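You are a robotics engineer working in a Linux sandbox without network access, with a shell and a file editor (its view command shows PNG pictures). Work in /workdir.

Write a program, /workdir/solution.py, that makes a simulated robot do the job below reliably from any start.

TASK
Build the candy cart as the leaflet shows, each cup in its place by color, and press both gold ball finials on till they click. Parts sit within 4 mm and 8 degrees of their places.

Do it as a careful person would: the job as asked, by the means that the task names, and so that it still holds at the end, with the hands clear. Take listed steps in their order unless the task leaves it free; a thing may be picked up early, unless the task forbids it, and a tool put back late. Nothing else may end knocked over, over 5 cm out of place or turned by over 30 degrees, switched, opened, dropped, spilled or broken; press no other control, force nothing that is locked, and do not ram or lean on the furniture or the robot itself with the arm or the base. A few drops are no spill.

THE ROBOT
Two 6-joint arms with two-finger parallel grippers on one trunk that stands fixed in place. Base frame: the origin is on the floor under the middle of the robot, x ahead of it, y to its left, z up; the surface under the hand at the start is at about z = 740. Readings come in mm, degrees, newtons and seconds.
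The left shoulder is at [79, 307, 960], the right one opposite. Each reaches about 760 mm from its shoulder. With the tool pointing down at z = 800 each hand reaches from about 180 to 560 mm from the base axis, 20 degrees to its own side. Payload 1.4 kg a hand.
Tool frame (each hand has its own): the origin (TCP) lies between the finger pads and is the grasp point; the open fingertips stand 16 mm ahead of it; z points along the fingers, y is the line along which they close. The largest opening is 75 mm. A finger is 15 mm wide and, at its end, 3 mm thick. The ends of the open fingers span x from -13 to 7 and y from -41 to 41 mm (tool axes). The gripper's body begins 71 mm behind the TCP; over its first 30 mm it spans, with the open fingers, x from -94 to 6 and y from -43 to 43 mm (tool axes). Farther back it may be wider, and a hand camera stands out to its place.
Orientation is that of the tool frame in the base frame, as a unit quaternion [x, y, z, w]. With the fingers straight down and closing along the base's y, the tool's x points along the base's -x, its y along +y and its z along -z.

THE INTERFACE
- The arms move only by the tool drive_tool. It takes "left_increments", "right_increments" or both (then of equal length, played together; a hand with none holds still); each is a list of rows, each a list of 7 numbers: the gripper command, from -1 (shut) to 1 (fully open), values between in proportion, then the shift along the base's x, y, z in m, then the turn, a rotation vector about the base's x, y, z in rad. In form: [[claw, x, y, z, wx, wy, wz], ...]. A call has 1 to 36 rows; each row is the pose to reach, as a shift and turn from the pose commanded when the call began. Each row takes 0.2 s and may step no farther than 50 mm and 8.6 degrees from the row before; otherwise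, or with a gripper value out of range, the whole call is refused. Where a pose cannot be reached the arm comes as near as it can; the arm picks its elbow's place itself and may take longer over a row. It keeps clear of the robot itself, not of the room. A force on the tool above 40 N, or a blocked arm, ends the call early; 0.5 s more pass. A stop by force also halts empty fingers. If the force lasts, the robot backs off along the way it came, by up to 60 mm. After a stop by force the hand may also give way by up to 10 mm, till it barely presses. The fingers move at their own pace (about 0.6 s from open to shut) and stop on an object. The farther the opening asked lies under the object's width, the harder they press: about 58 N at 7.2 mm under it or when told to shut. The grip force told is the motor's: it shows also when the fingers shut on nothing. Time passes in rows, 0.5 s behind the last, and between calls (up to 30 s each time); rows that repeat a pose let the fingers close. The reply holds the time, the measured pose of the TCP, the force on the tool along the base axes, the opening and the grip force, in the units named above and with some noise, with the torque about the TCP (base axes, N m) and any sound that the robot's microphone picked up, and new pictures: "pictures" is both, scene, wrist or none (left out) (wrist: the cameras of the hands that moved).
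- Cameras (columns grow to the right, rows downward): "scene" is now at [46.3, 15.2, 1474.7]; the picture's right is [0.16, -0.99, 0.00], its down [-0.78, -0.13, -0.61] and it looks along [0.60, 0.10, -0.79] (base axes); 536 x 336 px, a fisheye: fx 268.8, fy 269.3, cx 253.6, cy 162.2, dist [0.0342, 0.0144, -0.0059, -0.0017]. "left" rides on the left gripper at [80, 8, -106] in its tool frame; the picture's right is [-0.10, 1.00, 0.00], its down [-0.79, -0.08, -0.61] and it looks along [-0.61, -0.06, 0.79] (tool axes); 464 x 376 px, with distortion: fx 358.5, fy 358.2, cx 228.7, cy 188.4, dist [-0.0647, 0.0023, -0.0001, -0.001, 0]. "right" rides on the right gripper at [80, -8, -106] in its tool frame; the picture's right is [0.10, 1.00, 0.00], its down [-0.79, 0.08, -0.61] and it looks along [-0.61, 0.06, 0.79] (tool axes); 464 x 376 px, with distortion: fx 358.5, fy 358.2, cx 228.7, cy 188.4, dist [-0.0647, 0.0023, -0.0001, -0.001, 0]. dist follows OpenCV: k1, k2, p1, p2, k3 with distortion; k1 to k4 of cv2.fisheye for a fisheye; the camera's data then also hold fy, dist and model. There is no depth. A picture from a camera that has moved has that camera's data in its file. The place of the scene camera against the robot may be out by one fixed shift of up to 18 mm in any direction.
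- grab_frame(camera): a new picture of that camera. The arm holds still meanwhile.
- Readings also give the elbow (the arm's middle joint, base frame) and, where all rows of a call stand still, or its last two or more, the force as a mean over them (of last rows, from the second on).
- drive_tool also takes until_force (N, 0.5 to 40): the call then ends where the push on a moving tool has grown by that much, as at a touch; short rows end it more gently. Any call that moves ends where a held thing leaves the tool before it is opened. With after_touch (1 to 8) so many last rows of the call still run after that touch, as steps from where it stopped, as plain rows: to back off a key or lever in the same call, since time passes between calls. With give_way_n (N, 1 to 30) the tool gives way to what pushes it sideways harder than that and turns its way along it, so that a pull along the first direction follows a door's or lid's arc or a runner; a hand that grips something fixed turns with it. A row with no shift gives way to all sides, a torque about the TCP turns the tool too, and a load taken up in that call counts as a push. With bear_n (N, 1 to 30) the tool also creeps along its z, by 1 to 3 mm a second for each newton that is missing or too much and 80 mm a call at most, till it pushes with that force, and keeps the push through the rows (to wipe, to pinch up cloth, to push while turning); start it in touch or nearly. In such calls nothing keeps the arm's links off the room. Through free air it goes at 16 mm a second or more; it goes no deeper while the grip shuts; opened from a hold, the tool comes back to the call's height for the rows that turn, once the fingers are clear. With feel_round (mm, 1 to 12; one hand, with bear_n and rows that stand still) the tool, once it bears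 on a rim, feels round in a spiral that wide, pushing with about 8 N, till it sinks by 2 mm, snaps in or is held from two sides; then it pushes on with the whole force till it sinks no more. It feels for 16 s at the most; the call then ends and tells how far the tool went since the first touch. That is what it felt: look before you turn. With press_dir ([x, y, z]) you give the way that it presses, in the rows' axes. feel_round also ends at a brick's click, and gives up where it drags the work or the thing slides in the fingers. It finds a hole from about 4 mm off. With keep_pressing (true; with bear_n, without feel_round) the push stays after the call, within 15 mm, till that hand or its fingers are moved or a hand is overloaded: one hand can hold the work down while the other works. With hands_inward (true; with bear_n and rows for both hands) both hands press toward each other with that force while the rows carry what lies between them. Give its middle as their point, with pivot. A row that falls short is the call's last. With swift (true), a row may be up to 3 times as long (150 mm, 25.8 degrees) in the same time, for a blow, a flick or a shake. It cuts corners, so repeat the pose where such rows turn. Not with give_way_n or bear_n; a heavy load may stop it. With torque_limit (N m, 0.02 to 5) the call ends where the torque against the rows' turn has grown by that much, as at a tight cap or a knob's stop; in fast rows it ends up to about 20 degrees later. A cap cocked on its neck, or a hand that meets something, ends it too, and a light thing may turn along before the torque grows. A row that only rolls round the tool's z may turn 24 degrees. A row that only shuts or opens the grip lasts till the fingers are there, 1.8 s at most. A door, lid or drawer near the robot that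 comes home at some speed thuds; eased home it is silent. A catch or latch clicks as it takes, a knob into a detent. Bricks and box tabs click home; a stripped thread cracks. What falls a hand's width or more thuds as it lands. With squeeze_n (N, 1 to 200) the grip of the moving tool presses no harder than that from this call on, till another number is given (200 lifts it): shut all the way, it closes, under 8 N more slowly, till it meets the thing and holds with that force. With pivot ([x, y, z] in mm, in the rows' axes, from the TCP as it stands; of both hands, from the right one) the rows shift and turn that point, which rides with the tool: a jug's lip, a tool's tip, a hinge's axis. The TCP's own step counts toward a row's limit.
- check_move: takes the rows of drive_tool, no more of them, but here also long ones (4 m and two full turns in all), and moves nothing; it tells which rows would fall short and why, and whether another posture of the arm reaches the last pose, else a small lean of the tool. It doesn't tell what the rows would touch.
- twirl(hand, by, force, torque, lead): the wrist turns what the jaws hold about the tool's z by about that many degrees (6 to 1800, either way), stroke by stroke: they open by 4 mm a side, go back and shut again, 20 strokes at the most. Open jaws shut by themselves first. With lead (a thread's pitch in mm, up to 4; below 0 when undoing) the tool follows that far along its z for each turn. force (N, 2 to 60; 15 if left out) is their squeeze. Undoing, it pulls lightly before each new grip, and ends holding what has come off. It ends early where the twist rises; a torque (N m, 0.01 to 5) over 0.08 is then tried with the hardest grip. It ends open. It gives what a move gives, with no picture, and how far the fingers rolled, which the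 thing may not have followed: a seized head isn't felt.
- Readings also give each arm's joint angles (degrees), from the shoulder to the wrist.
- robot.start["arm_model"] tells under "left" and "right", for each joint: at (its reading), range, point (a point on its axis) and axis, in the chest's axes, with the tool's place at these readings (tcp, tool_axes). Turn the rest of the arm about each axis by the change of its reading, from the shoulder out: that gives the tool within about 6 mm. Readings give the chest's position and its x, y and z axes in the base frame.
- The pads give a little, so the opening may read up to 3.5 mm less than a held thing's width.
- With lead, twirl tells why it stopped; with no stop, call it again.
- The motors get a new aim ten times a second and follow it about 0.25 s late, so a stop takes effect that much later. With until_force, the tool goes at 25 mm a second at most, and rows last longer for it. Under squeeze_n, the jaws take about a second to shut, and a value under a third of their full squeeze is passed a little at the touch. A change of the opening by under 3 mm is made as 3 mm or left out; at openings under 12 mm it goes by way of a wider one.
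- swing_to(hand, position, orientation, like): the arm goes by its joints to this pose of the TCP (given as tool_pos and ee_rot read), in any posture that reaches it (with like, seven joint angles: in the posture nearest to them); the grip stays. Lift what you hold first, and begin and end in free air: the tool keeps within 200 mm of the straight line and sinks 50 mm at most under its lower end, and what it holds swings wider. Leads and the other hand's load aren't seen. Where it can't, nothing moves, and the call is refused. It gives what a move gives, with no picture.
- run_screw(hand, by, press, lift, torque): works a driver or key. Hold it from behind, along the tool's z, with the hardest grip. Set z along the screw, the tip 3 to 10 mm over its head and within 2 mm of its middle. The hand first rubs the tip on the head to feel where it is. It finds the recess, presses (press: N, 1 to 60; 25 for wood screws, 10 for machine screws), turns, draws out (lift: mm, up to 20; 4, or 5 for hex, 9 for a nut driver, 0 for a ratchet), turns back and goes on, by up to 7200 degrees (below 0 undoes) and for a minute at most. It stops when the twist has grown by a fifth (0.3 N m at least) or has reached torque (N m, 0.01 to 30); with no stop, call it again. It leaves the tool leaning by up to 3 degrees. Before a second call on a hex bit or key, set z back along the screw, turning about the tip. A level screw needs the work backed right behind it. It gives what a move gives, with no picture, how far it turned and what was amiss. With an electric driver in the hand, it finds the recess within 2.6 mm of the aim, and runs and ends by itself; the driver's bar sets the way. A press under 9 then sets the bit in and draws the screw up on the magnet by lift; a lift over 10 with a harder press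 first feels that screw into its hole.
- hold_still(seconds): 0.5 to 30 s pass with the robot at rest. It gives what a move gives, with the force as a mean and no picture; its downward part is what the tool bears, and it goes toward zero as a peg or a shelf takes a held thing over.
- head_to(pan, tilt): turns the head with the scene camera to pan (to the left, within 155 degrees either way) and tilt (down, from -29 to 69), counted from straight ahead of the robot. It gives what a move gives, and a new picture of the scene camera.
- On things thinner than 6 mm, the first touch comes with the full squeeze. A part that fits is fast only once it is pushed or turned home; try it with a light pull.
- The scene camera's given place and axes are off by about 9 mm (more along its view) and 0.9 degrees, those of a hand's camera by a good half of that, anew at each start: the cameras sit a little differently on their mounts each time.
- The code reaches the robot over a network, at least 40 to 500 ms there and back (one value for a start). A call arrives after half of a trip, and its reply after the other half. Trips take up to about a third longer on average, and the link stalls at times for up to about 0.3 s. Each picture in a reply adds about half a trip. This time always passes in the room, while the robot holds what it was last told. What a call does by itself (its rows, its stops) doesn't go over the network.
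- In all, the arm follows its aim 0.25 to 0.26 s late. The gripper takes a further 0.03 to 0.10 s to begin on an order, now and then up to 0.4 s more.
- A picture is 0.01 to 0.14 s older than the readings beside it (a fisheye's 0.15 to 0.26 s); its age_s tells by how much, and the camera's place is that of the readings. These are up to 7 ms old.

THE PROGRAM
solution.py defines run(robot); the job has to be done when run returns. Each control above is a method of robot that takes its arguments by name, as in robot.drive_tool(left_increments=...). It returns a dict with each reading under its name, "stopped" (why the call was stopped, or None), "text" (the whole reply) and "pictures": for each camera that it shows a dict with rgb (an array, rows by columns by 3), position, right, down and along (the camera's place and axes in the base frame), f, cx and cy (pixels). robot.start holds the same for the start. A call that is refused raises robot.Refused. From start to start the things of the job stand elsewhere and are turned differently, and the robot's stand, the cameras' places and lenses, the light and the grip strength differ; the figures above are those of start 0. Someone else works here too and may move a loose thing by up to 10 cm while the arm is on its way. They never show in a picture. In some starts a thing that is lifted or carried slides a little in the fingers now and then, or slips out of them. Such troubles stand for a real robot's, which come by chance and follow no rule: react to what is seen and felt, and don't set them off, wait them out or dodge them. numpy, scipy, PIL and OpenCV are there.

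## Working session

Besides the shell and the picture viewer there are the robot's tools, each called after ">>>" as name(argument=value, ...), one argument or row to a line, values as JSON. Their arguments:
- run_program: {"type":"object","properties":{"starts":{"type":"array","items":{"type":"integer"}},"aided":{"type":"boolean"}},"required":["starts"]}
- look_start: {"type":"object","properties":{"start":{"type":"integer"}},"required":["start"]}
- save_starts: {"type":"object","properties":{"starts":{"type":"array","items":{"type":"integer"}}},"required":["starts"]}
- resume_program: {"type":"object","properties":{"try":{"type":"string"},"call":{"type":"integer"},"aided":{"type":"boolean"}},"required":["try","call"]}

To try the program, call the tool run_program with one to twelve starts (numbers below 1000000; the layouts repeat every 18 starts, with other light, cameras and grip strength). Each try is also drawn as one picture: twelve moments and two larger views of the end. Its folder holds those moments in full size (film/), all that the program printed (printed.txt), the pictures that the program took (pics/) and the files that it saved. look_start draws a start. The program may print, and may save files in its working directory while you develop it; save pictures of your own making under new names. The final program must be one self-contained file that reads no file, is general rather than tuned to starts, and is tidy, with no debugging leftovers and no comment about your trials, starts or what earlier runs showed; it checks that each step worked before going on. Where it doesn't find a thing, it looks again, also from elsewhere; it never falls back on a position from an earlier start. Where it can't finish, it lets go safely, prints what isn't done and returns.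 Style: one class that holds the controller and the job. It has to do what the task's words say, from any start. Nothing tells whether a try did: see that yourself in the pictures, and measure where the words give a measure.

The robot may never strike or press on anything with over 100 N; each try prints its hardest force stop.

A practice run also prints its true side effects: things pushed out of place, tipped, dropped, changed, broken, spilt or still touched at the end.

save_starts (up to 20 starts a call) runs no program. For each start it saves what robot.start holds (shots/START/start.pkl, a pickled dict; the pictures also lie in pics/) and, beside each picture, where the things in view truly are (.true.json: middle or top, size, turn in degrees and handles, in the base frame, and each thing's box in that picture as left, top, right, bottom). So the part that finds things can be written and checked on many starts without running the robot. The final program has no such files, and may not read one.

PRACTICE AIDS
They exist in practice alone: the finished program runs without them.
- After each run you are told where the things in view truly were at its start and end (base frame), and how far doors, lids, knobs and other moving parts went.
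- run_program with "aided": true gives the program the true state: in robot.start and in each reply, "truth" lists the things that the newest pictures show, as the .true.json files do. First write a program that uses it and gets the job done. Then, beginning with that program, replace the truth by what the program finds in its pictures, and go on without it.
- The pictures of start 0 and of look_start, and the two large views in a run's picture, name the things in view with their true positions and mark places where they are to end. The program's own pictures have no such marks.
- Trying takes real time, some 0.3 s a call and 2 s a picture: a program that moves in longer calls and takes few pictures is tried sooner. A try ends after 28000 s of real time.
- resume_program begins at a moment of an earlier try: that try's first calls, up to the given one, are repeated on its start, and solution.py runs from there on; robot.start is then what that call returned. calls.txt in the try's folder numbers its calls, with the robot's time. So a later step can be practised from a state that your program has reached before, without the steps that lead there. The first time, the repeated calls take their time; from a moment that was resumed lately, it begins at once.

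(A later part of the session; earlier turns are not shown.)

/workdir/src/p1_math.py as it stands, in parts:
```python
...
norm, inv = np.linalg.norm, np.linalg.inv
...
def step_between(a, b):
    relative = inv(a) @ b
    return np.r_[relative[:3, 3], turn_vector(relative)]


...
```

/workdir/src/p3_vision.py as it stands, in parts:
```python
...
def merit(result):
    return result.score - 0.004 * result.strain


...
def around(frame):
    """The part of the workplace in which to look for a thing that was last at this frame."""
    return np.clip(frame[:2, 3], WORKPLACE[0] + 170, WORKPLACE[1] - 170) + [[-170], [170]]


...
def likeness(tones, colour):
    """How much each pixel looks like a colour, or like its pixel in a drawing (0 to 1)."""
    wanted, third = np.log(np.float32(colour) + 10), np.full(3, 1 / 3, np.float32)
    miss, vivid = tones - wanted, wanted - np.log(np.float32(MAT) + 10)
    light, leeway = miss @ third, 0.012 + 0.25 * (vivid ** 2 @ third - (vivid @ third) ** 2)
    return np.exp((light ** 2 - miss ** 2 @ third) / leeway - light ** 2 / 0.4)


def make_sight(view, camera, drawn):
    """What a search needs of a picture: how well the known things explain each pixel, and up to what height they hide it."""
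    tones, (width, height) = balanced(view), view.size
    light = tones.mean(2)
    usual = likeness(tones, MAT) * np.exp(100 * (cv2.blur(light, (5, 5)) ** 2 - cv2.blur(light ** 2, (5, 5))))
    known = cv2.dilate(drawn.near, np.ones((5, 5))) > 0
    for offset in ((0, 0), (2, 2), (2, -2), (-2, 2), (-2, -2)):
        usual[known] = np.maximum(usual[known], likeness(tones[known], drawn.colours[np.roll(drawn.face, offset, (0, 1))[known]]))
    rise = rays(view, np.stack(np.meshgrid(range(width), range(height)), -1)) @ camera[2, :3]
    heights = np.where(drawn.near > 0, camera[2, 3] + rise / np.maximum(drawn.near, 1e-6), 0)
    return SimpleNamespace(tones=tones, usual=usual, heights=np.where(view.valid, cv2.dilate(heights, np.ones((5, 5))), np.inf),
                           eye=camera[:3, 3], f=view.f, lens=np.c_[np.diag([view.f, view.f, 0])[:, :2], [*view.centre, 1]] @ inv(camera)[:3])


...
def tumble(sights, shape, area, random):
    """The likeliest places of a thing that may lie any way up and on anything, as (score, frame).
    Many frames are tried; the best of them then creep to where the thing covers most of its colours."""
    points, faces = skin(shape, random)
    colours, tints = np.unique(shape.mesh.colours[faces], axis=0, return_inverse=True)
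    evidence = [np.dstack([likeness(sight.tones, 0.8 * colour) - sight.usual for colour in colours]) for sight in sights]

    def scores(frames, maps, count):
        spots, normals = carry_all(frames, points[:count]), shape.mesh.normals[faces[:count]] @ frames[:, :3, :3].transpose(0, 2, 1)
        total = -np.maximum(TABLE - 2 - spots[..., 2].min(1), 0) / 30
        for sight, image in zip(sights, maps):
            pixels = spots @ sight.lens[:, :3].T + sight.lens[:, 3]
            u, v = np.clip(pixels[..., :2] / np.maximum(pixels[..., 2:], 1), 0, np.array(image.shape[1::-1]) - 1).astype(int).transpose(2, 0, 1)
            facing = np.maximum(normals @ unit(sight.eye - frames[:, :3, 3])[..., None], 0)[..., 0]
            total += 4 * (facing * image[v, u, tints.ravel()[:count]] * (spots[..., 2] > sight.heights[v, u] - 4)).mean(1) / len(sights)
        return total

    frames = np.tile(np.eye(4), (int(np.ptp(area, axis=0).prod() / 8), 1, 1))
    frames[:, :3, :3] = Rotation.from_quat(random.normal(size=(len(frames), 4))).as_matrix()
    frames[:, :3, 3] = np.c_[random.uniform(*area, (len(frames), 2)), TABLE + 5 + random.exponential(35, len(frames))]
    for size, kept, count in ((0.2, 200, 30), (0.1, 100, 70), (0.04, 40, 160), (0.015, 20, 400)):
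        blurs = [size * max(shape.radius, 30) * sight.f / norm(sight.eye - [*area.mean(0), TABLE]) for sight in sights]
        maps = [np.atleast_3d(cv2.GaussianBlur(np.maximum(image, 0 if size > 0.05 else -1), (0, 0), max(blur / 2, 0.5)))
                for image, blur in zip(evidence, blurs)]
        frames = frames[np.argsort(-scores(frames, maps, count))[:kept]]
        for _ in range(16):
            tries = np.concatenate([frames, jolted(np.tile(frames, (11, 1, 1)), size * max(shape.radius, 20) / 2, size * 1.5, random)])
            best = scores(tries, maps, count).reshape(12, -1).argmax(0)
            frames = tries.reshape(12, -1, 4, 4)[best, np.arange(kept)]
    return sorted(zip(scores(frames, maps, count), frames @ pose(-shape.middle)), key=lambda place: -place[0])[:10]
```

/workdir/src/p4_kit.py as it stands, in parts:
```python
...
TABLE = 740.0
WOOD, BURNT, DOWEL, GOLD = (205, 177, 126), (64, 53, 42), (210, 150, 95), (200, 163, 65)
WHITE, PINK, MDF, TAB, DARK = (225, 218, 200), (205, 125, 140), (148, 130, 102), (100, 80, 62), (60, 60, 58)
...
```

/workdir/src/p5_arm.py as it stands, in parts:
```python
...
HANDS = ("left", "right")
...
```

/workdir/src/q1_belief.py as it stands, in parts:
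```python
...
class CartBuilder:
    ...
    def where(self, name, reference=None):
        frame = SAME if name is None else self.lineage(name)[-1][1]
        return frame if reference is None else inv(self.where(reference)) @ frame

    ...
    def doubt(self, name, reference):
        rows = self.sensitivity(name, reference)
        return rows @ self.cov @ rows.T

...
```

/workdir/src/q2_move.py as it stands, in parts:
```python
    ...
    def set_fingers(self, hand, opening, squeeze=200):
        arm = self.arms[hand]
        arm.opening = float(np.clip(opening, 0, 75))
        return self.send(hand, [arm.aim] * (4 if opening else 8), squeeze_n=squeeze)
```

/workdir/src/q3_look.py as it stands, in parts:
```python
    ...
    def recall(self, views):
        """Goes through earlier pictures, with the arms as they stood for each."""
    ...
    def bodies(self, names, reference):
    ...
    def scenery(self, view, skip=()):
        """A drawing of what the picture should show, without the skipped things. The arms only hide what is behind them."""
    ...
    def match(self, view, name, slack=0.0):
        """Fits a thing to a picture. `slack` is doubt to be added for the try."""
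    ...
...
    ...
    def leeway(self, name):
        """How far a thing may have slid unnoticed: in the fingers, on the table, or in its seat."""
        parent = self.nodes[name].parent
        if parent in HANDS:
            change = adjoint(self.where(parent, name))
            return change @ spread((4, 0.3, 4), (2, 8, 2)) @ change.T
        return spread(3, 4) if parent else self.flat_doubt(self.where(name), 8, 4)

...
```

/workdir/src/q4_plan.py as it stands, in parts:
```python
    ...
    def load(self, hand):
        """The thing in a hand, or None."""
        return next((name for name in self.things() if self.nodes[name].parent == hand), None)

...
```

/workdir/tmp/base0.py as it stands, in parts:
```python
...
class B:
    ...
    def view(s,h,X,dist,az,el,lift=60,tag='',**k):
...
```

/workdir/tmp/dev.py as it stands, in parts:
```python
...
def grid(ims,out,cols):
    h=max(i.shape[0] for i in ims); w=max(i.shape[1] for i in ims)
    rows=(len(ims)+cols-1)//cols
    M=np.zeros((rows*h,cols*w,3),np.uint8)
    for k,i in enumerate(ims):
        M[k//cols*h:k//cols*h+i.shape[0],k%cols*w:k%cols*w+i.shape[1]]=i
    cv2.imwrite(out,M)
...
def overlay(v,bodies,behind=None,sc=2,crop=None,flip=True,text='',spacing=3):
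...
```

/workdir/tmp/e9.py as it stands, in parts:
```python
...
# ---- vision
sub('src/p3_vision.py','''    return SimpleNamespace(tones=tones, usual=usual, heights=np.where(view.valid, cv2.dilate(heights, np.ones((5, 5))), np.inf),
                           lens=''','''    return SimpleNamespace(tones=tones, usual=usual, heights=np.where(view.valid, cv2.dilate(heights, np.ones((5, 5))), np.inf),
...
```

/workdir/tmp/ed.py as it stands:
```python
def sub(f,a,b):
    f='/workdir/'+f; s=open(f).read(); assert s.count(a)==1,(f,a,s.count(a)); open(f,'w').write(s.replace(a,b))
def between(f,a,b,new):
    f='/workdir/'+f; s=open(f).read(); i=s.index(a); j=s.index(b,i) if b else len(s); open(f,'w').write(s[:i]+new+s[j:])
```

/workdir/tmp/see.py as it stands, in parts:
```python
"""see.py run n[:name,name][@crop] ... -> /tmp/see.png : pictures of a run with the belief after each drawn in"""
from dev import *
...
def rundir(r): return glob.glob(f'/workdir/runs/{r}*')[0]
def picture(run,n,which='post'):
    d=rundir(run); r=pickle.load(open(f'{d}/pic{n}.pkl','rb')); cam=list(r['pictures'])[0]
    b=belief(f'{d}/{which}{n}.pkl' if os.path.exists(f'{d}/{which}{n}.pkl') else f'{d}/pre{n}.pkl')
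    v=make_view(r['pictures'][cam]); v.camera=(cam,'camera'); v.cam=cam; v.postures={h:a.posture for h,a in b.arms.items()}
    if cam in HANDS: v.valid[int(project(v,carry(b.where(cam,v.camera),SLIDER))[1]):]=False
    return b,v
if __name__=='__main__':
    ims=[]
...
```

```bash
            off = step_between(self.where(name, view.camera), wide.frame)
            slid = merit(wide) > merit(result) + 0.06 and off @ inv(self.doubt(name, view.camera) + wide.noise) @ off > 20
            if wide.count >= 20 and merit(wide) > wide.needed and (missing or slid):
                self.loosen(name, slack)
                result, missing = wide, False
        if not missing:
            self.correct(name, view.camera, result.frame, result.noise, result.cov)
        return not missing

''')
between(f,'    def find(','        fits.sort(','''    def find(self, name, views, area=WORKPLACE, needed=0.38, fallen=False):
        """Searches pictures for a thing that lies on the table, or that has fallen and may lie anyhow.
        If no new place fits better than the old, that one is kept."""
        node, cov, names = self.nodes[name], self.cov.copy(), self.family(name)
        shape = node.kind
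        sights = [make_sight(view, self.where(view.camera), self.scenery(view, names)) for view in self.recall(views)]
        places = [(score, frame, False) for score, frame in tumble(sights, shape, area, self.random)] if fallen else []
        for rest in shape.rests:
            upright = [turned for turned in rest @ shape.turns @ inv(rest) if turned[2, 2] > 0.999]
            bodies = [(mesh, rest @ frame) for mesh, frame in self.bodies(names, name)]
            period = 360 / len(upright) if len(upright) < 3 else 1
            places += [(score, frame @ rest, True) for score, frame in sweep(sights, bodies, shape.radius, period, area)]
        before, tried = self.rate(name, views)[0], []
        for score, frame, level in places:
            if score > max(0.15, 0.65 * max(other[0] for other in places if other[2] == level)):
                self.lay(name, frame, level=level)
                edges, fits = self.rate(name, views)
                tried.append((edges - 0.06 * (not level), fits, score, frame, level))
        edges, fits, _, frame, level = max(tried, key=lambda place: place[0] + place[2] / 2 * (not fallen), default=[0] * 5)
        if edges < max(needed, before + 0.05):
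            self.nodes[name], self.cov = node, cov
            return before > 0.35
        self.lay(name, frame, 30, 20, level)
        self.seats.pop(name, None)
''')
between(f,'    def lay(','    def leeway(','''    def lay(self, name, frame, mm=4, degrees=4, level=True):
        """Takes a thing to lie loose at about this frame: level on the table, or anyhow."""
        shape = KINDS[name.split()[0]]
        anyhow = adjoint(pose(shape.middle)) @ spread(0.7 * mm, 1.5 * degrees) @ adjoint(pose(shape.middle)).T
        self.add(name, None, frame, self.flat_doubt(frame, mm, degrees) if level else anyhow, shape)

    def look(self, camera, *names):
        """Takes a picture in, the named things first. Returns what it tells of each of these."""
        self.latest = self.snap(camera)
        seen = [self.tally(name, self.observe(self.latest, name, self.leeway(name))) for name in names]
        self.take_in(self.latest, names)
        return seen

''')
sub(f,'''        """Searches for the things that the last pictures lacked. Tells whether one of them was found elsewhere."""
        names = [name for name in self.layout() if name in self.doubted and self.nodes[name].kind.grips]''',
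'''        """Searches for the loose things that the last pictures lacked. Tells whether one of them was found elsewhere."""
        names = [name for name in self.layout() if name in self.doubted and self.nodes[name].kind.grips and not self.nodes[name].parent]''')
between(f,'        last = self.lost[name]\n','    def find_held(','''        last, needed = self.lost[name], 0.52 if self.nodes[name].parent else 0.38
        for hand in HANDS:
            self.park(hand)
        views = [self.take_in(self.snap("scene"), self.lost)]
        if last is not None:
            views += self.circle(np.r_[last[:2, 3], TABLE + 30])
        if last is None or not (self.find_held(name, views) or self.find(name, views, around(last), needed, True)):
            views += [self.take_in(view, self.lost) for view in self.recall(self.scan())]
            found = self.find(name, views, WORKPLACE, needed, last is not None)
            self.expect(found or self.nodes[name].parent, f"the {name} is nowhere to be seen")
        del self.lost[name]

''')
# ---- planning
f='src/q4_plan.py'
between(f,'    def options(','        costs += penalty(clearance(carry(frame, shape.hull)','''    def options(self, hand, name, frame, out, layout, play):
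        """The cost of each grip at each turn of a thing at a frame, where it is to be taken or left."""
        shape, blocks = self.nodes[name].kind, self.blocks(layout, name)
        stations = grip_stations(shape, frame, out)
        postures, room = self.postures(hand, stations)
        costs = penalty(room.reshape(stations.shape[:3]).min(2)) + [[grip.cost / 2] for grip in shape.grips]
        if name in NAMES["ball"] and frame[2, 3] > TABLE + 100:
            costs += softness(self.mounts(hand), postures[::5]).reshape(costs.shape)
''')
between(f,'    def best_way(','    def way_to(','''    def make_way(self, hand, name, costs, number, blocker=None):
        """A way to hold a thing: by the grip of that number, at the turn that costs least."""
        shape = self.nodes[name].kind
        grip, taken = shape.grips[number], shape.turns[costs[number].argmin()]
        return SimpleNamespace(cost=costs[number].min(), hand=hand, name=name, number=number, grip=grip, taken=taken,
                               hold=taken @ grip.frame, turned=SAME, cameras=[hand], blocker=blocker)

    def best_way(self, name, goal, out, layout, hands=HANDS):
        """The best way to bring a thing to a goal in one grip."""
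        (costs, blocker), ways = self.takes(name, layout), []
        for hand in hands:
            leave = self.options(hand, name, goal, out, layout, LOOSE) if np.isfinite(costs[hand]).any() else costs[hand]
            both = costs[hand] + leave.min(1, keepdims=True)
            ways.append(self.make_way(hand, name, both, both.min(1).argmin(), blocker))
            ways[-1].turned = self.nodes[name].kind.turns[leave[ways[-1].number].argmin()] @ inv(ways[-1].taken)
        return min(ways, key=lambda way: way.cost)

    def leaves(self, hand, name, place):
        """The cost of each grip at each turn for leaving a thing at a place."""
        base = self.where(place.base)
        return self.options(hand, name, base @ place.frame, base[:3, :3] @ place.out, self.layout(), LOOSE)

    def suits(self, way, place):
        """Tells whether a thing that is held this way can be left at a place, and turns the way for that."""
        costs = self.leaves(way.hand, way.name, place)[way.number]
        way.turned = self.nodes[way.name].kind.turns[costs.argmin()] @ inv(way.taken)
        return np.isfinite(costs.min())

    def meeting(self, way, hold, onward):
        """The best way for the other hand to take a thing over, with the tool frame at which the giver has to offer it.
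        `hold` is the giver's frame on the thing, and `onward` the cost of going on with each grip."""
        giver, taker, shape = way.hand, OTHER[way.hand], self.nodes[way.name].kind
        back, stations = shift(z=-way.grip.depth - HOVER), grip_stations(shape, SAME, 0 * Z)
        gripper = [(tool @ pose(place), [0, 0, 0, 0, max(radius, 2.5)]) for tool in (hold, hold @ back)
                   for place, radius in zip(*gripper_balls(round(min(way.grip.width + LOOSE, 75))))]
        costs = 2 * crowding(shape, SAME, stations, gripper, WIDE) + onward[:, None]
        pairs = np.unravel_index(np.argsort(costs + self.random.random(costs.shape), axis=None)[:50], costs.shape)
        offers = np.array([self.stance(giver, *stance) for stance in self.random.uniform(*OFFERS, (1200, 6))])
        postures, room = self.postures(giver, np.stack([offers, offers @ back], 1))
        scene, good = self.blocks(self.layout(), way.name), room.reshape(-1, 2).min(1) > 8
        offers, postures = offers[good], postures[::2][good]
        good = np.minimum(clearance(*self.outline(giver, postures, 75), scene), clearance(carry_all(offers @ inv(hold), shape.hull), 0, scene)) > 25
        offers, postures = offers[good][:300], postures[good][:300]
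        reaches, room = self.postures(taker, (offers @ inv(hold))[:, None, None] @ stations[pairs][:, :3:2])
        totals = costs[pairs] + 3 * penalty(room.reshape(len(offers), -1, 2).min(2) - 4) + offers[:, 2, 3:] / 100 - 9
        for k, j in zip(*np.unravel_index(np.argsort(totals, axis=None)[:60], totals.shape)):
            points, radii = self.outline(giver, postures[k])
            arm = [(pose(point), [0, 0, 0, 0, radius]) for point, radius in zip(points[0], radii)]
            if clearance(*self.outline(taker, reaches.reshape(*totals.shape, 2, 6)[k, j], 75), scene + arm).min() > 25:
                chosen = np.full(costs.shape, np.inf)
                chosen[pairs[0][j], pairs[1][j]] = totals[k, j]
                return self.make_way(taker, way.name, chosen, pairs[0][j]), offers[k]
        return SimpleNamespace(cost=np.inf), None

''')
sub(f,'''                    room = self.postures(hand, sites[:, None, None] @ stations[grips, turns][:, 2::2])[1]
                    costs = penalty(room.reshape(len(sites), -1, 2).min(2)) + snug[grips, turns]
''','''                    postures, room = self.postures(hand, sites[:, None, None] @ stations[grips, turns][:, 2::2])
                    costs = penalty(room.reshape(len(sites), -1, 2).min(2)) + snug[grips, turns]
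                    if part == "ball":
                        costs += softness(self.mounts(hand), postures[::2]).reshape(costs.shape)
''')
between(f,'    def obstacles(','    def viewpoints(','''    def arm_blocks(self, hand, puff):
        """An arm as blocks, taken to be thicker by `puff`."""
        return [(pose(point), [0, 0, 0, 0, radius + puff]) for k, (point, radius) in enumerate(self.balls(hand)) if radius or k % 7 == 0]

    def obstacles(self, hand, puff=10):
        """All that an arm has to keep away from."""
        things = {name: self.where(name) for name in self.things() if name not in self.family(hand)}
        return self.blocks(things) + self.arm_blocks(OTHER[hand], puff)

''')
sub(f,'''self.obstacles(hand, 0)[-sum(radius > 0 for _, radius in self.balls(OTHER[hand])):]''','''self.arm_blocks(OTHER[hand], 0)''')
sub(f,'''            free[frames[:, 2, 2] < np.cos(np.radians(shape.tips))] = -FAR''','''            free[(frames[:, 2, 2] < np.cos(np.radians(shape.tips))) & self.ways[hand].upright] = -FAR''')
sub('src/q1_belief.py','AWAY = ','OFFERS = ((15, 260, 880, -20, -70, -130), (75, 480, 1040, 100, 70, 130))\nAWAY = ')
# ---- handling
f='src/q5_hand.py'
between(f,'    def take(','    def check_hold(','''    def take(self, way, lift=LIFT * Z):
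        """Grips a thing and lifts it free, or takes it over from the other hand."""
        hand, name, grip, node = way.hand, way.name, way.grip, self.nodes[way.name]
        giver = self.ways.get(node.parent)
        if way.blocker:
            self.take(self.best_way(way.blocker, self.where(way.blocker), LIFT * Z, self.layout(), [OTHER[hand]]))
        if not giver:
            self.make_room(hand)
        self.set_fingers(hand, grip.width + WIDE)
        self.go(hand, self.where(name) @ way.hold @ shift(z=-grip.depth - HOVER))
        self.loosen(name, self.flat_doubt(self.where(name), 0.5, 0.3))
        tool = self.spot(hand, name) @ way.hold
        self.glide(hand, tool @ shift(z=-grip.depth - 3), 6)
        self.nudge(hand, tool @ shift(z=-grip.depth - 3), (0, 0, 8), tool[:3, 2], 1.2)
        tool = self.spot(hand, name) @ way.hold
        self.glide(hand, tool, 4, 0)
        self.nudge(hand, tool, (0, 0, 8), tool[:3, 2], 0.7)
        if grip.sink:
            self.glide(hand, tool @ shift(z=grip.sink + 0.5), 2, 0)
        self.set_fingers(hand, 0, node.kind.squeeze)
        if not self.holds(way):
            self.lost[name] = self.where(name)
            self.draw_back(way, WIDE)
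        self.expect(name not in self.lost, f"the fingers missed the {name}")
        self.ways[hand], way.upright = way, self.where(name)[2, 2] > 0.97
        if giver:
            way.origin = giver.origin
            self.leave(giver, hand)
        else:
            way.origin = seat(self.where(name, node.parent), 11 if node.parent else 0, base=node.parent, span=1)
            self.hand_to(name, hand)
            self.loosen(name, spread(0.7, 1))
            self.glide(hand, pose(lift) @ self.where(hand), 5)
        self.check_hold(way)
        self.centre(way)
        self.look(hand, name)

    def holds(self, way):
        return max(way.grip.width - 4, 0.7) < self.arms[way.hand].width < way.grip.width + 2

''')
sub(f,'flat = self.nodes[way.name].kind.flat\n','flat = self.nodes[way.name].kind.flat and not way.grip.sink\n')
between(f,'    def seek(','    def nearest_turn(','''    def swing(self, way, place, start, size, phase):
        """Bears the thing lightly on what is before it, and swings it ever wider, so that it drops in as it passes the mouth."""
        goals, hand = [], way.hand
        for part in np.linspace(0, 1, 33):
            across, along = size * min(0.3 + 1.5 * part, 1) * np.sin([8 * np.pi * part, 5 * np.pi * part + phase])
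            aside = shift(0.5 * along, across) @ turn(Z, along * 8 / place.span)
            if len(self.nodes[way.name].kind.turns) > 2:
                angle, radius = (1260 * part, 1.2 * size * part) if phase % 2 else (270 * part, across)
                aside = pose(carry(aligning(Z, place.way) @ turn(Z, angle + 57 * phase), radius * X))
            goals.append(self.aim(way, place, start - min(12 * part, 2.5), aside))
        push = -1.3 * self.where(place.base)[:3, :3] @ place.way
        self.glide(hand, goals, 10, 0, self.strain(hand, self.where(way.name, hand)[:3, 3], push))

    def advance(self, way, place, out):
        """Moves the thing straight on to so far out of its seat, and tells how far out its hindmost end has stayed."""
        self.glide(way.hand, self.aim(way, place, min(out, self.offset(way.name, place)[0] - 0.5)), 2.5, 0)
        if not place.way[2] or len(way.cameras) > 1:
            self.review(way, place, 3)
        slant = place.span * abs(place.way @ self.where(way.name, place.base)[:3, :3] @ place.length)
        return self.offset(way.name, place)[0] + slant * (place.span > 20)

''')
sub(f,'''        self.loosen(way.name, spread(0.3, 0.5))
''','''        self.loosen(way.name, spread(0.3, 0.5))
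        for name, doubt in SWAY.items():
            self.loosen(name, doubt * (name in self.seats))
''')
sub(f,'''(b - a) * [1, 1, 0])
        return self.offset(way.name, place)[0]
''','''(b - a) * [1, 1, 0])
        return self.offset(way.name, place)
''')
sub(f,'    def watch(self, way, place):','    def watch(self, way, place, side):')
sub(f,'''mouth @ shift(z=-30 * (way.name == "canopy"))):''','''mouth @ shift(z=-30 * (way.name == "canopy")), side):''')
sub(f,'''            self.review(way, place, 0.5)
            far = self.offset(way.name, place)[1] > 2
''','''            far = self.review(way, place, 0.5)[1] > 2
''')
between(f,'    def push_home(','    def draw_back(','''    def push_home(self, way, place):
        """Pushes a thing into its seat, and jiggles it where it catches. Tells whether it went in to the end."""
        if any(self.advance(way, place, max(place.depth - deep, -2)) > place.depth - enough for deep, enough in ((4, 1.2), (9, 3))):
            return False
        if way.name in NAMES["ball"]:
            return self.review(way, place, 1.5)[1] < 3.5 and self.press(way, place)
        for size in (0, 0, 1.5, 1.5):
            out = self.offset(way.name, place)[0]
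            if out > 1.2:
                if size:
                    self.swing(way, place, out, size, 0)
                self.advance(way, place, -2)
        out, aside, _ = self.review(way, place, 1.5)
        return out < 2.2 and aside < 3.5

    def insert(self, way, place):
        """Brings the thing in the hand into its seat. If it doesn't go in at once, the other hand's camera helps."""
        hand, name, place = way.hand, way.name, copy.copy(place)
        self.go(hand, self.aim(way, place, place.depth + 10))
        self.loosen(name, self.leeway(name) / 16)
        self.review(way, place, 0.5)
        if self.recheck():
            self.go(hand, self.aim(way, place, place.depth + 10))
        for attempt, size in enumerate(SWINGS):
            if attempt in (0 if name == "canopy" else 2, 6, 9):
                self.watch(way, place, {6: -2, 9: 2}.get(attempt, 0))
                self.review(way, place, 0.5)
            self.line_up(way, place)
            if size:
                self.swing(way, place, place.depth + 1.5, size, attempt)
            if self.push_home(way, place):
                return self.anchor(name, place)
            back = place.depth + 4 - self.offset(name, place)[0]
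            self.glide(hand, pose(back * self.where(place.base)[:3, :3] @ place.way) @ self.where(hand), 4, 0)
        self.expect(False, f"the {name} won't go in")

    def press(self, way, place):
        """Presses the thing in the hand straight down, harder and harder, till it clicks.
        A command far beyond the tool counts as a blocked arm if a call ends there, so the hardest pushes ease off within their call."""
        hand, arm, self.heard = way.hand, self.arms[way.hand], ""
        point, start, rest = self.where(way.name, hand)[:3, 3], self.where(hand), arm.posture + arm.sag
        for force in range(3, 40, 3):
            slopes = self.slopes(hand, point)
            aim = rest - np.degrees(force * slopes[2] / STIFFNESS)
            rows = [*np.linspace(arm.aim, aim, 9)[1:], aim]
            if gap(*chain(arm.mounts, [aim, arm.posture])[:, 6])[0] > 85:
                rows += [aim, *np.linspace(aim, arm.aim, 7)[1:]]
            halted, now = self.send(hand, rows)["halted"], self.where(hand)
            if any(sound in self.heard for sound in ("snap", "click")):
                self.clicked.add(way.name)
            if halted or way.name in self.clicked or force > 5 and self.offset(way.name, place)[0] > 5.5:
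                break
            miss = np.r_[(carry(start, point) - carry(now, point)) * [1, 1, 0], turn_vector(start @ inv(now))]
            rest = rest + 0.6 * np.degrees(np.linalg.solve(slopes, miss))
        self.send(hand, np.linspace(arm.aim, arm.posture + arm.sag, 6)[1:])
        return way.name in self.clicked

''')
# ---- job
f='src/q6_job.py'
between(f,'    def fit_part(','    def move_deck(','''    def fit_part(self, name, place):
        self.nodes[name].kind = KINDS[name.split()[0]]
        way = self.way_to(name, place, self.layout())
        if np.isfinite(way.cost):
            started = self.nodes[name].parent == place.base and self.offset(name, place)[1] < 5
            self.take(way, self.where(place.base)[:3, :3] @ place.out if started else LIFT * Z)
        elif self.move_nearer(name, place):
            return
        else:
            way = self.juggle(name, place)
        self.put(way, place)
        self.expect(name in self.lost or self.sits(name, place), f"the {name} doesn't sit right")

    def free_spots(self, name):
        """Places on free parts of the table for a thing that is turned as it is now."""
        frame, shape = self.where(name), self.nodes[name].kind
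        spots = self.random.uniform((220, -360, 0), (520, 360, 0), (1500, 3))
        rims = spots[:, None] + at_height(np.vstack([ring(part * (shape.radius + 15), count=12) for part in (0, 0.5, 1)]), TABLE + 10)
        room = np.minimum(clearance(rims, 0, self.blocks(self.layout(), name)[1:]), self.inland(rims) - 20)
        centred = pose(-carry(frame, shape.middle) * [1, 1, 0] + (TABLE - carry(frame, shape.mesh.points)[:, 2].min()) * Z) @ frame
        return [seat(pose(spot) @ turn(Z, self.random.uniform(0, 360)) @ centred, 0, base=None) for spot in spots[room > 12][:200]]

    def move_nearer(self, name, place):
        """Sets a part down where an arm can take it to its seat, or a pin at least to a hole. Tells whether that was possible."""
        layout, plans, pin = self.layout(), [], name in NAMES["pin"]
        if all(np.isinf(costs).all() for costs in self.takes(name, layout)[0].values()):
            return False
        lies = self.nodes[name].parent is None and not (pin and layout[name][2, 2] > 0.9)
        for spot in PIN_HOLES * pin + self.free_spots(name) * lies:
            if sum(cost < DETOUR for cost, _, _ in plans) < 5:
                onward = self.way_to(name, place, {**layout, name: layout.get(spot.base, SAME) @ spot.frame}).cost
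                way = self.way_to(name, spot, layout) if np.isfinite(onward) else SimpleNamespace(cost=np.inf)
                plans.append((way.cost + onward, way, spot))
        cost, way, spot = min(plans, key=lambda plan: plan[0], default=(np.inf, None, None))
        if np.isinf(cost):
            return pin and lies and place.base == "deck" and self.move_nearer(name, PIN_HOLES[0])
        self.take(way)
        self.put(way, spot)
        return True

    def juggle(self, name, place):
        """Takes a part in any grip that it allows, and passes it from hand to hand till one can fit it. Returns that hand's way."""
        shape = self.nodes[name].kind = KINDS[name.split()[0]].awkward
        direct = {hand: self.leaves(hand, name, place).min(1) for hand in HANDS}
        onward = {hand: np.minimum(direct[hand], [2 * DETOUR + grip.cost for grip in shape.grips]) for hand in HANDS}
        costs, blocker = self.takes(name, self.layout())
        ways = [self.make_way(hand, name, costs[hand], number, blocker) for hand in HANDS for number in range(len(shape.grips))]
        ways.sort(key=lambda way: way.cost + min(direct[way.hand][way.number], DETOUR) + 2 * self.random.random())
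        best, least = None, np.inf
        for way in ways[:10] if np.isfinite([cost.min() for cost in direct.values()]).any() and not blocker else ():
            cost = way.cost + direct[way.hand][way.number]
            if way.cost + DETOUR + 3 < min(cost, least):
                cost = min(cost, way.cost + DETOUR + self.meeting(way, way.hold, onward[OTHER[way.hand]])[0].cost)
            if cost < least:
                best, least = way, cost
        self.expect(best, f"no arm can fit the {name}")
        self.take(best)
        for _ in range(4):
            if self.suits(best, place):
                return best
            way, offer = self.meeting(best, self.where(best.hand, name), onward[OTHER[best.hand]])
            self.expect(np.isfinite(way.cost), f"the {name} can't be handed over")
            self.make_room(best.hand)
            self.go(best.hand, offer)
            self.look(best.hand, name)
            self.take(way)
            best = way
        self.expect(False, f"no grip suits the {name}")

''')
between(f,'    def tidy_up(','    def step(','''    def set_down(self, way):
        """Puts the thing in a hand back, or else on a free part of the table."""
        way.cameras, spots = [way.hand], [way.origin] * (self.troubles < 4) + self.free_spots(way.name)[:40]
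        spot = next((spot for spot in spots if self.suits(way, spot)), None)
        self.expect(spot, f"there is no room to set the {way.name} down")
        self.put(way, spot)

    def tidy_up(self):
        """Sets down what the hands still hold, and searches for what is lost."""
        for hand, way in list(self.ways.items()):
            self.set_fingers(hand, 0, self.nodes[way.name].kind.squeeze)
            if not self.holds(way):
                self.lost[way.name] = self.where(way.name)
                self.lay(way.name, AWAY)
                del self.ways[hand]
                self.set_fingers(hand, 40)
        for way in list(self.ways.values())[::-1]:
            self.set_down(way)
        for name in list(self.lost):
            self.search(name)

    def inspect(self):
        """Looks at the finished cart from its sides, and tells whether a part has to be fitted again."""
        verdicts = {name: [] for name in self.seats}
        for side, hand in enumerate(HANDS):
            self.make_room(hand)
            self.set_fingers(hand, 75)
            if self.view_from_side(hand, self.where("deck") @ shift(z=50), 1 - 2 * side):
                self.look(hand, "deck")
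                for name in self.shown(self.latest):
                    verdicts.get(name, []).append(name not in self.doubted)
        self.lost.update({name: self.where(name) for name, seen in verdicts.items() if seen and not any(seen)})
        self.tidy_up()
        self.seats = {name: k for name, k in self.seats.items() if self.sits(name, LEAFLET[name.split()[0]][k])}
        return self.next_seats()[0] is not None

''')
between(f,'    def step(',None,'''    def step(self):
        """Does the next thing that is to be done, and tells whether there was one."""
        if "deck" not in self.nodes:
            self.survey()
        self.tidy_up()
        part, names, seats = self.next_seats()
        if not self.sited:
            self.move_deck()
        elif part:
            self.fit_part(*self.pairing(names, seats, self.layout())[1][0])
        else:
            return self.inspect()
        return True

    def build(self):
        """Works till the cart stands or the troubles don't end; then frees the hands, and tells what is left."""
        most = 0
        while self.troubles < 10:
            try:
                if not self.step():
                    break
                self.next_seats()
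            except (RuntimeError, self.robot.Refused) as trouble:
                print(trouble)
            self.troubles = 0 if len(self.seats) > most else self.troubles + 1
            most = max(most, len(self.seats))
        for hand in sorted(HANDS, key=lambda hand: hand not in self.ways) * 2:
            with contextlib.suppress(RuntimeError, self.robot.Refused):
                if hand in self.ways:
                    self.set_down(self.ways[hand])
                self.park(hand)
        left = [name for names in NAMES.values() for name in names if name not in self.seats]
        print("Not fitted: " + ", ".join(left) if left else "The cart is built.")
''')
E
python3 e9.py && python3 - <<'E'
import re
s=open('/workdir/tmp/x_dev.py').read()
a=s.index('    def seek('); b=s.index('    def line_up(')
s=s[:a]+'''    def swing(s, way, place, start, size, phase):
        r0 = s.rel(way.name, place); super().swing(way, place, start, size, phase); s.robot.log('  swing', way.name, size, phase, r0, '->', s.rel(way.name, place))
    def advance(s, way, place, out):
        r0 = s.rel(way.name, place); r = super().advance(way, place, out); s.robot.log('  adv', f'{out:.1f}', r0, '->', s.rel(way.name, place), f'{r:.1f}'); return r
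    def press(s, way, place):
        n = s.robot.n; c = softness(s.mounts(way.hand), s.arms[way.hand].posture)[0]; r0 = s.rel(way.name, place); r = super().press(way, place)
        s.robot.log('  press', r, f'F{3 * (s.robot.n - n - 1)} soft {c:.1f}', r0, '->', s.rel(way.name, place)); return r
    def meeting(s, way, hold, onward):
        t = time.process_time(); w, offer = super().meeting(way, hold, onward)
        s.robot.log('  meet', way.hand, way.number, f'{way.cost:.1f} -> {w.cost:.1f}', getattr(w, 'number', None), None if offer is None else (offer[:3, 3], offer[:3, 2]), f'{time.process_time() - t:.0f}s'); return w, offer
'''+s[b:]
s=s.replace("def watch(s, way, place): super().watch(way, place)","def watch(s, way, place, side): super().watch(way, place, side)")
s=s.replace("s.robot.log(' take', way.name, way.hand, f'w{way.grip.width}","s.robot.log(' take', way.name, way.hand, f'#{way.number} w{way.grip.width}")
s=s.replace("        part = s.next_seats()[0]; s.mark(f'step {part}')","        part = s.next_seats()[0] if 'deck' in s.nodes else 'survey'; s.mark(f'step {part}')")
s=s.replace("    def survey(s):\n        if not s.resumed: super().survey()\n","")
open('/workdir/tmp/x_dev.py','w').write(s)
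s=open('/workdir/tmp/dry.py').read()
s=s.replace("    def seek(s,way,place,start,end,size,phase=0): return super().seek(way,place,start,max(end,0),size,phase)","    def advance(s,way,place,out): return super().advance(way,place,max(out,0))")
s=s.replace("s.seek(way,place,5,0,0); ","s.advance(way,place,0); s.robot.log('!! soft',way.hand[0],softness(s.mounts(way.hand),s.arms[way.hand].posture)); ").replace("if not c and s.troubles>0: raise Stop","if not c and s.troubles>2: raise Stop")
s=s.replace("    def look(s,c,*n): return [True]*len(n)","    def look(s,c,*n): return [True]*len(n)\n    def shown(s,v): return []\n    latest=None").replace(",[l[-50:] for l in t.splitlines() if 'watch' in l]","").replace("if '!!' in l][:3]","if '!!' in l][:5]")
open('/workdir/tmp/dry.py','w').write(s)
E
python3 build.py x_dev.py; export OMP_NUM_THREADS=1; (python3 dry.py 2 > o1.txt 2>&1 &); python3 dry.py 1; sleep 15; cat o1.txt; grep -A3 meet /tmp/dry/2/dbg.txt | cut -c1-200
```

```text
2207 lines
The cart is built.
1 257 2064 deckrNone wheel1r wheel2l pin2r pin1r handlel tealr oranger purpler rail2l rail1l upright1l upright2l canopyr ball2r ball1l boardr ['[213] !! soft r [0.]', '[229] !! soft l [0.]'] [256] ** real 62 cpu 61
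The cart is built.
2 263 2101 decklNone wheel1r wheel2l pin2r pin1l handlel tealr oranger purpler rail2l rail1l upright1l upright2r canopyr ball2r ball1r boardr ['[222] !! soft r [0.]', '[236] !! soft r [2.9]'] [262] ** real 42 cpu 42
[170]   meet left 26 0.6 -> 6.2 72 (array([310.7, 134.8, 897.9]), array([ 0.4, -0.4, -0.8])) 2s
[170]   meet left 24 0.5 -> 6.1 72 (array([285.2,  61.8, 924.9]), array([ 0.6, -0.4, -0.7])) 2s
[170]   meet left 25 0.5 -> 5.8 72 (array([323.5, 164.3, 886.4]), array([ 0. , -0.8, -0.6])) 2s
[170]   meet left 23 0.5 -> 6.0 72 (array([314.5, 213.8, 896.2]), array([ 0.4, -0.8, -0.4])) 3s
[170]  take upright 2 left #25 w44 cost 0.5 tilt 40 at [577.  349.6 868.3]
[176]   held 44 [-0. -0.  0.  0.  0. -0.]
[176]   meet left 25 0.5 -> 5.7 72 (array([409.1, 199.1, 884.3]), array([ 0.3, -0.9, -0.3])) 2s
[177]  take upright 2 right #72 w6 cost 5.7 tilt 41 at [394.7 153.4 857.6]
[185]   held 6 [-0.  0.  0. -0. -0. -0.]
[189]   adv 7.0 [ 0.  -0.1 14.   0. ] -> [ 0.1 -0.1  7.   0. ] 7.0
```

```bash
cd /workdir/tmp; cat > t.py <<'E'
from see import *
import re
for run in sys.argv[1:]:
    d=rundir(run); n=0; out=[]
    for l in open(d+'/dbg.txt'):
        m=re.match(r'\[(\d+)\]  look',l)
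        if not m or int(m[1])>800: continue
        k=int(m[1])
        try: b,v=picture(run,k,'pre')
        except FileNotFoundError: continue
        for name in [b.load(h) for h in HANDS if b.load(h)]:
            r=b.match(v,name)
            if r.count<20: continue
            w=b.match(v,name,b.leeway(name)); off=step_between(b.where(name,v.camera),w.frame); M=off@inv(b.doubt(name,v.camera)+w.noise)@off; n+=1
            miss=merit(r)<r.needed
            if w.count>=20 and merit(w)>w.needed and (miss or merit(w)>merit(r)+0.03 and M>20): out.append(f'{k}{v.cam[0]} {name} {merit(r):.2f}>{merit(w):.2f} M{M:.0f} {norm(off[:3]):.1f}mm {np.degrees(norm(off[3:])):.0f}d')
    print(run,n,'; '.join(out[:14]),len(out),flush=True)
E
export OMP_NUM_THREADS=1; (python3 t.py 027_start19 027_start21 028_start18 > o1.txt 2>&1 &); python3 t.py 028_start23 028_start24 028_start25; cat o1.txt
```

```text
028_start23 145 43r deck 0.57>0.78 M65 0.2mm 1d; 118l pin 1 0.66>0.72 M21 2.8mm 2d; 648l rail 1 0.44>0.52 M22 2.9mm 1d 3
028_start24 133 475r upright 2 0.65>0.75 M31 7.7mm 2d; 481r upright 2 0.69>0.76 M20 3.3mm 1d; 491r upright 2 0.66>0.77 M30 3.0mm 1d; 493l upright 2 0.54>0.57 M224 9.4mm 4d; 494r upright 2 0.69>0.78 M30 2.8mm 0d; 496l upright 2 0.55>0.58 M177 7.8mm 4d; 497r upright 2 0.70>0.75 M26 2.5mm 0d; 500r upright 2 0.71>0.76 M21 2.3mm 0d; 501l upright 2 0.57>0.60 M432 11.9mm 6d 9
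028_start25 90 370l rail 2 0.51>0.55 M38 0.7mm 2d; 540l ball 1 0.43>0.47 M179 8.6mm 16d 2
027_start19 94  0
027_start21 95 120l pin 2 0.17>0.42 M45 5.0mm 5d; 124l pin 2 0.31>0.40 M21 2.8mm 8d 2
028_start18 55 73r wheel 2 0.56>0.63 M27 7.7mm 8d; 75r wheel 2 0.58>0.64 M79 5.3mm 8d; 80r wheel 2 0.56>0.62 M98 4.8mm 6d; 98r wheel 2 0.58>0.62 M113 3.6mm 8d; 113r wheel 2 0.59>0.63 M73 3.2mm 6d; 118r wheel 2 0.60>0.63 M83 3.2mm 7d; 119l wheel 2 0.23>0.56 M84 5.1mm 9d 7
```

```bash
cd /workdir/tmp; cat > fall.py <<'E'
"""fall.py run name last_ck n1 n2 ... : search for a fallen thing in these pictures"""
from see import *
def views_of(run,ns):
    vs=[]
    for n in ns: b,v=picture(run,n,'pre'); vs.append(v)
    return b,vs
if __name__=='__main__':
    run,name=sys.argv[1],sys.argv[2].replace('_',' '); a,z=map(int,sys.argv[3:5])
    ns=sorted(n for n in (int(f.split('pic')[-1][:-4]) for f in glob.glob(rundir(run)+'/pic*.pkl')) if a<=n<=z)
    b,vs=views_of(run,ns); last=b.lost.get(name); print(ns,last[:3,3])
    T=tumble
    def tumble(*a):
        t=time.time(); r=T(*a); print('tumble',round(time.time()-t,1),[f'{s:.2f}' for s,_ in r]); return r
    import see,dev; dev.tumble=tumble
    R=b.rate
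    def rate(n,v):
        r=R(n,v); F=b.where(n); print(f'  {r[0]:.2f}',F[:3,3].round(),F[:3,1].round(2),F[:3,2].round(2)); return r
    b.rate=rate; t=time.time()
    print(b.find(name,vs,around(last),0.38,True),b.where(name),time.time()-t)
    ims=[overlay(v,b.bodies([name],v.camera),b.scenery(v,[name]),sc=3,crop=70,text=str(n),spacing=4) for n,v in zip(ns,b.recall(vs))]
    grid([cv2.resize(i,None,fx=400/max(i.shape),fy=400/max(i.shape),interpolation=cv2.INTER_AREA) for i in ims[:4]],'/tmp/see.png',4)
E
OMP_NUM_THREADS=1 python3 fall.py 028_start29 wheel_2 90 100
```

```text
[92, 94, 96, 98] [368.02 318.75 854.94]
tumble 1.6 ['0.11', '0.10', '0.08', '0.07', '0.07', '0.07', '0.05', '0.05', '0.05', '0.04']
  0.00 [   0.    0. 5000.] [0. 1. 0.] [0. 0. 1.]
False [[   1.    0.    0.    0.]
 [   0.    1.    0.    0.]
 [   0.    0.    1. 5000.]
 [   0.    0.    0.    1.]] 2.1379382610321045
```

View /tmp/see.png

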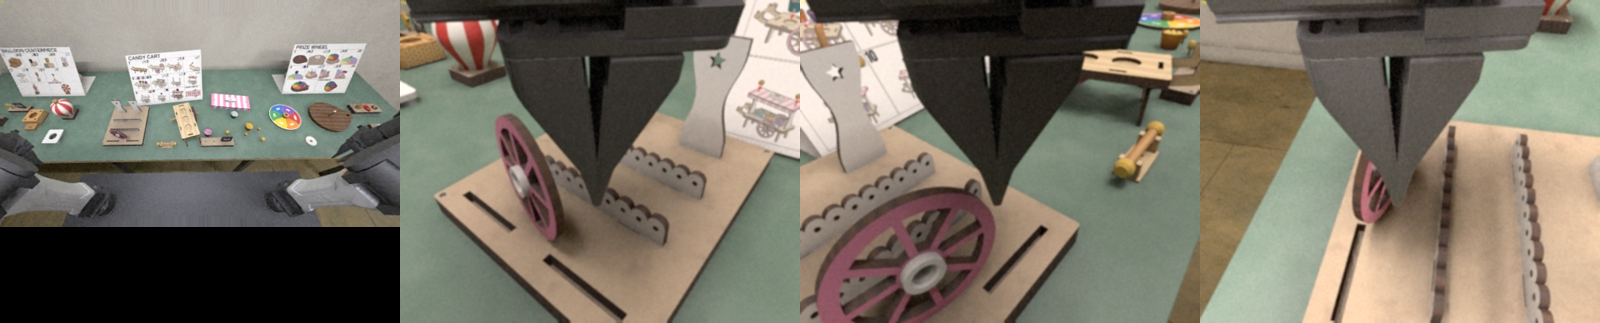

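```bash
cd /workdir/tmp; cat > t.py <<'E'
from fall import *
b,vs=views_of('028_start29',[92,94,96,98]); ims=[]
for v in b.recall(vs):
    s=make_sight(v,b.where(v.camera),b.scenery(v,['wheel 2']))
    if v.cam=='scene': continue
    t=np.exp(s.tones)-10
    for im in (np.clip(t,0,255)[...,::-1], 255*np.dstack([s.usual,likeness(s.tones,0.8*np.array(BURNT)),likeness(s.tones,0.8*np.array(PINK))])):
        ims.append(np.uint8(im)[::-1,::-1][::2,::2])
    m=(t[...,0]>1.35*t[...,1])&(t[...,2]>t[...,1]); print(np.median(t[m],0),m.sum())
grid(ims,'/tmp/see.png',6)
E
OMP_NUM_THREADS=1 python3 t.py
```

```text
[81.27 48.91 53.77] 2889
[79.66 46.02 52.05] 11328
[89.7  52.29 54.56] 928
```

View /tmp/see.png

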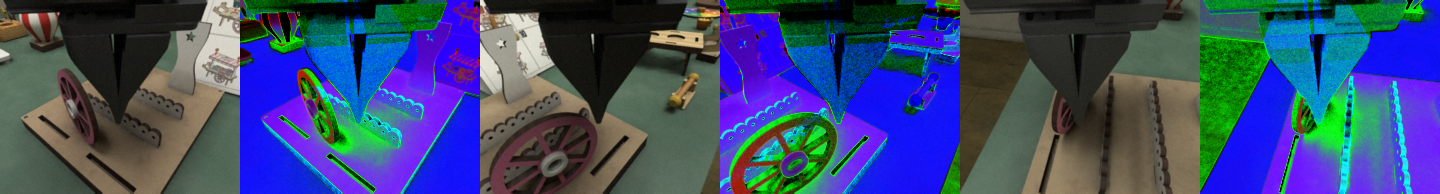

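```bash
cd /workdir/tmp; cat > e10.py <<'E'
from ed import *
f='src/p3_vision.py'
sub(f,'eye=camera[:3, 3], f=view.f, lens=','eye=camera[:3, 3], f=view.f, drawn=drawn, lens=')
sub(f,'''    evidence = [np.dstack([likeness(sight.tones, 0.8 * colour) - sight.usual for colour in colours]) for sight in sights]
''','''    evidence = []
    for sight in sights:
        usual = np.maximum(sight.usual, 0.8 * likeness(sight.tones, 0.5 * sight.drawn.colours[sight.drawn.face]))
        evidence.append(np.dstack([likeness(sight.tones, shade * colour) - usual for colour in colours for shade in (0.45, 0.85)]))
''')
sub(f,'''            total += 4 * (facing * image[v, u, tints.ravel()[:count]] * (spots''','''            total += 4 * (facing * image[v, u, layers] * (spots''')
sub(f,'''        total = -np.maximum(TABLE - 2''','''        layers = 2 * tints.ravel()[:count] + (normals[..., 2] > 0.35)
        total = -np.maximum(TABLE - 2''')
sub(f,'''np.atleast_3d(cv2.GaussianBlur(np.maximum(image, 0 if size > 0.05 else -1), (0, 0), max(blur / 2, 0.5)))
                for image, blur in zip(evidence, blurs)]''','''cv2.GaussianBlur(np.maximum(image, 0 if size > 0.05 else -1), (0, 0), max(blur / 2, 0.5))
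                for image, blur in zip(evidence, blurs)]''')
sub('src/q6_job.py','self.set_fingers(hand, 40)','self.set_fingers(hand, 75)')
E
python3 e10.py; OMP_NUM_THREADS=1 python3 fall.py 028_start29 wheel_2 90 100
```

```text
[92, 94, 96, 98] [368.02 318.75 854.94]
tumble 1.4 ['0.13', '0.12', '0.10', '0.09', '0.09', '0.08', '0.08', '0.07', '0.07', '0.07']
  0.00 [   0.    0. 5000.] [0. 1. 0.] [0. 0. 1.]
False [[   1.    0.    0.    0.]
 [   0.    1.    0.    0.]
 [   0.    0.    1. 5000.]
 [   0.    0.    0.    1.]] 1.7909400463104248
```

View /tmp/see.png

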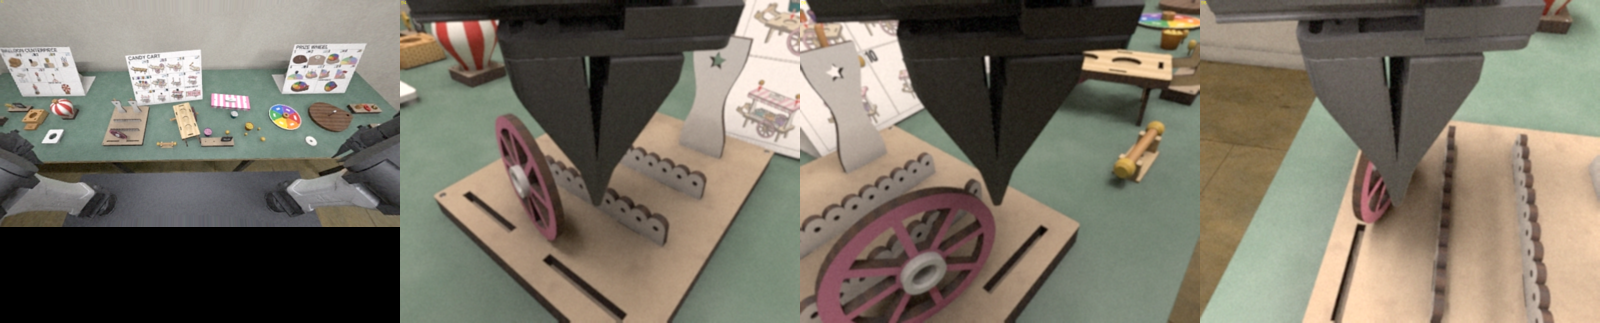

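```bash
cd /workdir/tmp; sed -i 's/if score > max(0.15, 0.65 \* max/if score > max(0.15 if level else 0.04, 0.65 * max/' ../src/q3_look.py; OMP_NUM_THREADS=1 python3 fall.py 028_start29 wheel_2 90 100
```

```text
[92, 94, 96, 98] [368.02 318.75 854.94]
tumble 1.5 ['0.13', '0.12', '0.10', '0.09', '0.09', '0.08', '0.08', '0.07', '0.07', '0.07']
  0.00 [   0.    0. 5000.] [0. 1. 0.] [0. 0. 1.]
  0.45 [202. 460. 874.] [0.99 0.03 0.17] [ 0.08 -0.95 -0.31]
  0.21 [206. 479. 845.] [1.   0.04 0.06] [ 0.07 -0.89 -0.45]
  0.22 [207. 463. 826.] [-1.   -0.09  0.02] [-0.07  0.89  0.44]
  0.13 [198. 448. 831.] [ 0.95  0.28 -0.13] [ 0.23 -0.93 -0.3 ]
  0.11 [159. 509. 816.] [0.91 0.4  0.09] [ 0.41 -0.84 -0.36]
True [[  0.19   0.98   0.1  204.33]
 [  0.32   0.04  -0.95 458.04]
 [ -0.93   0.21  -0.3  875.59]
 [  0.     0.     0.     1.  ]] 2.6307690143585205
```

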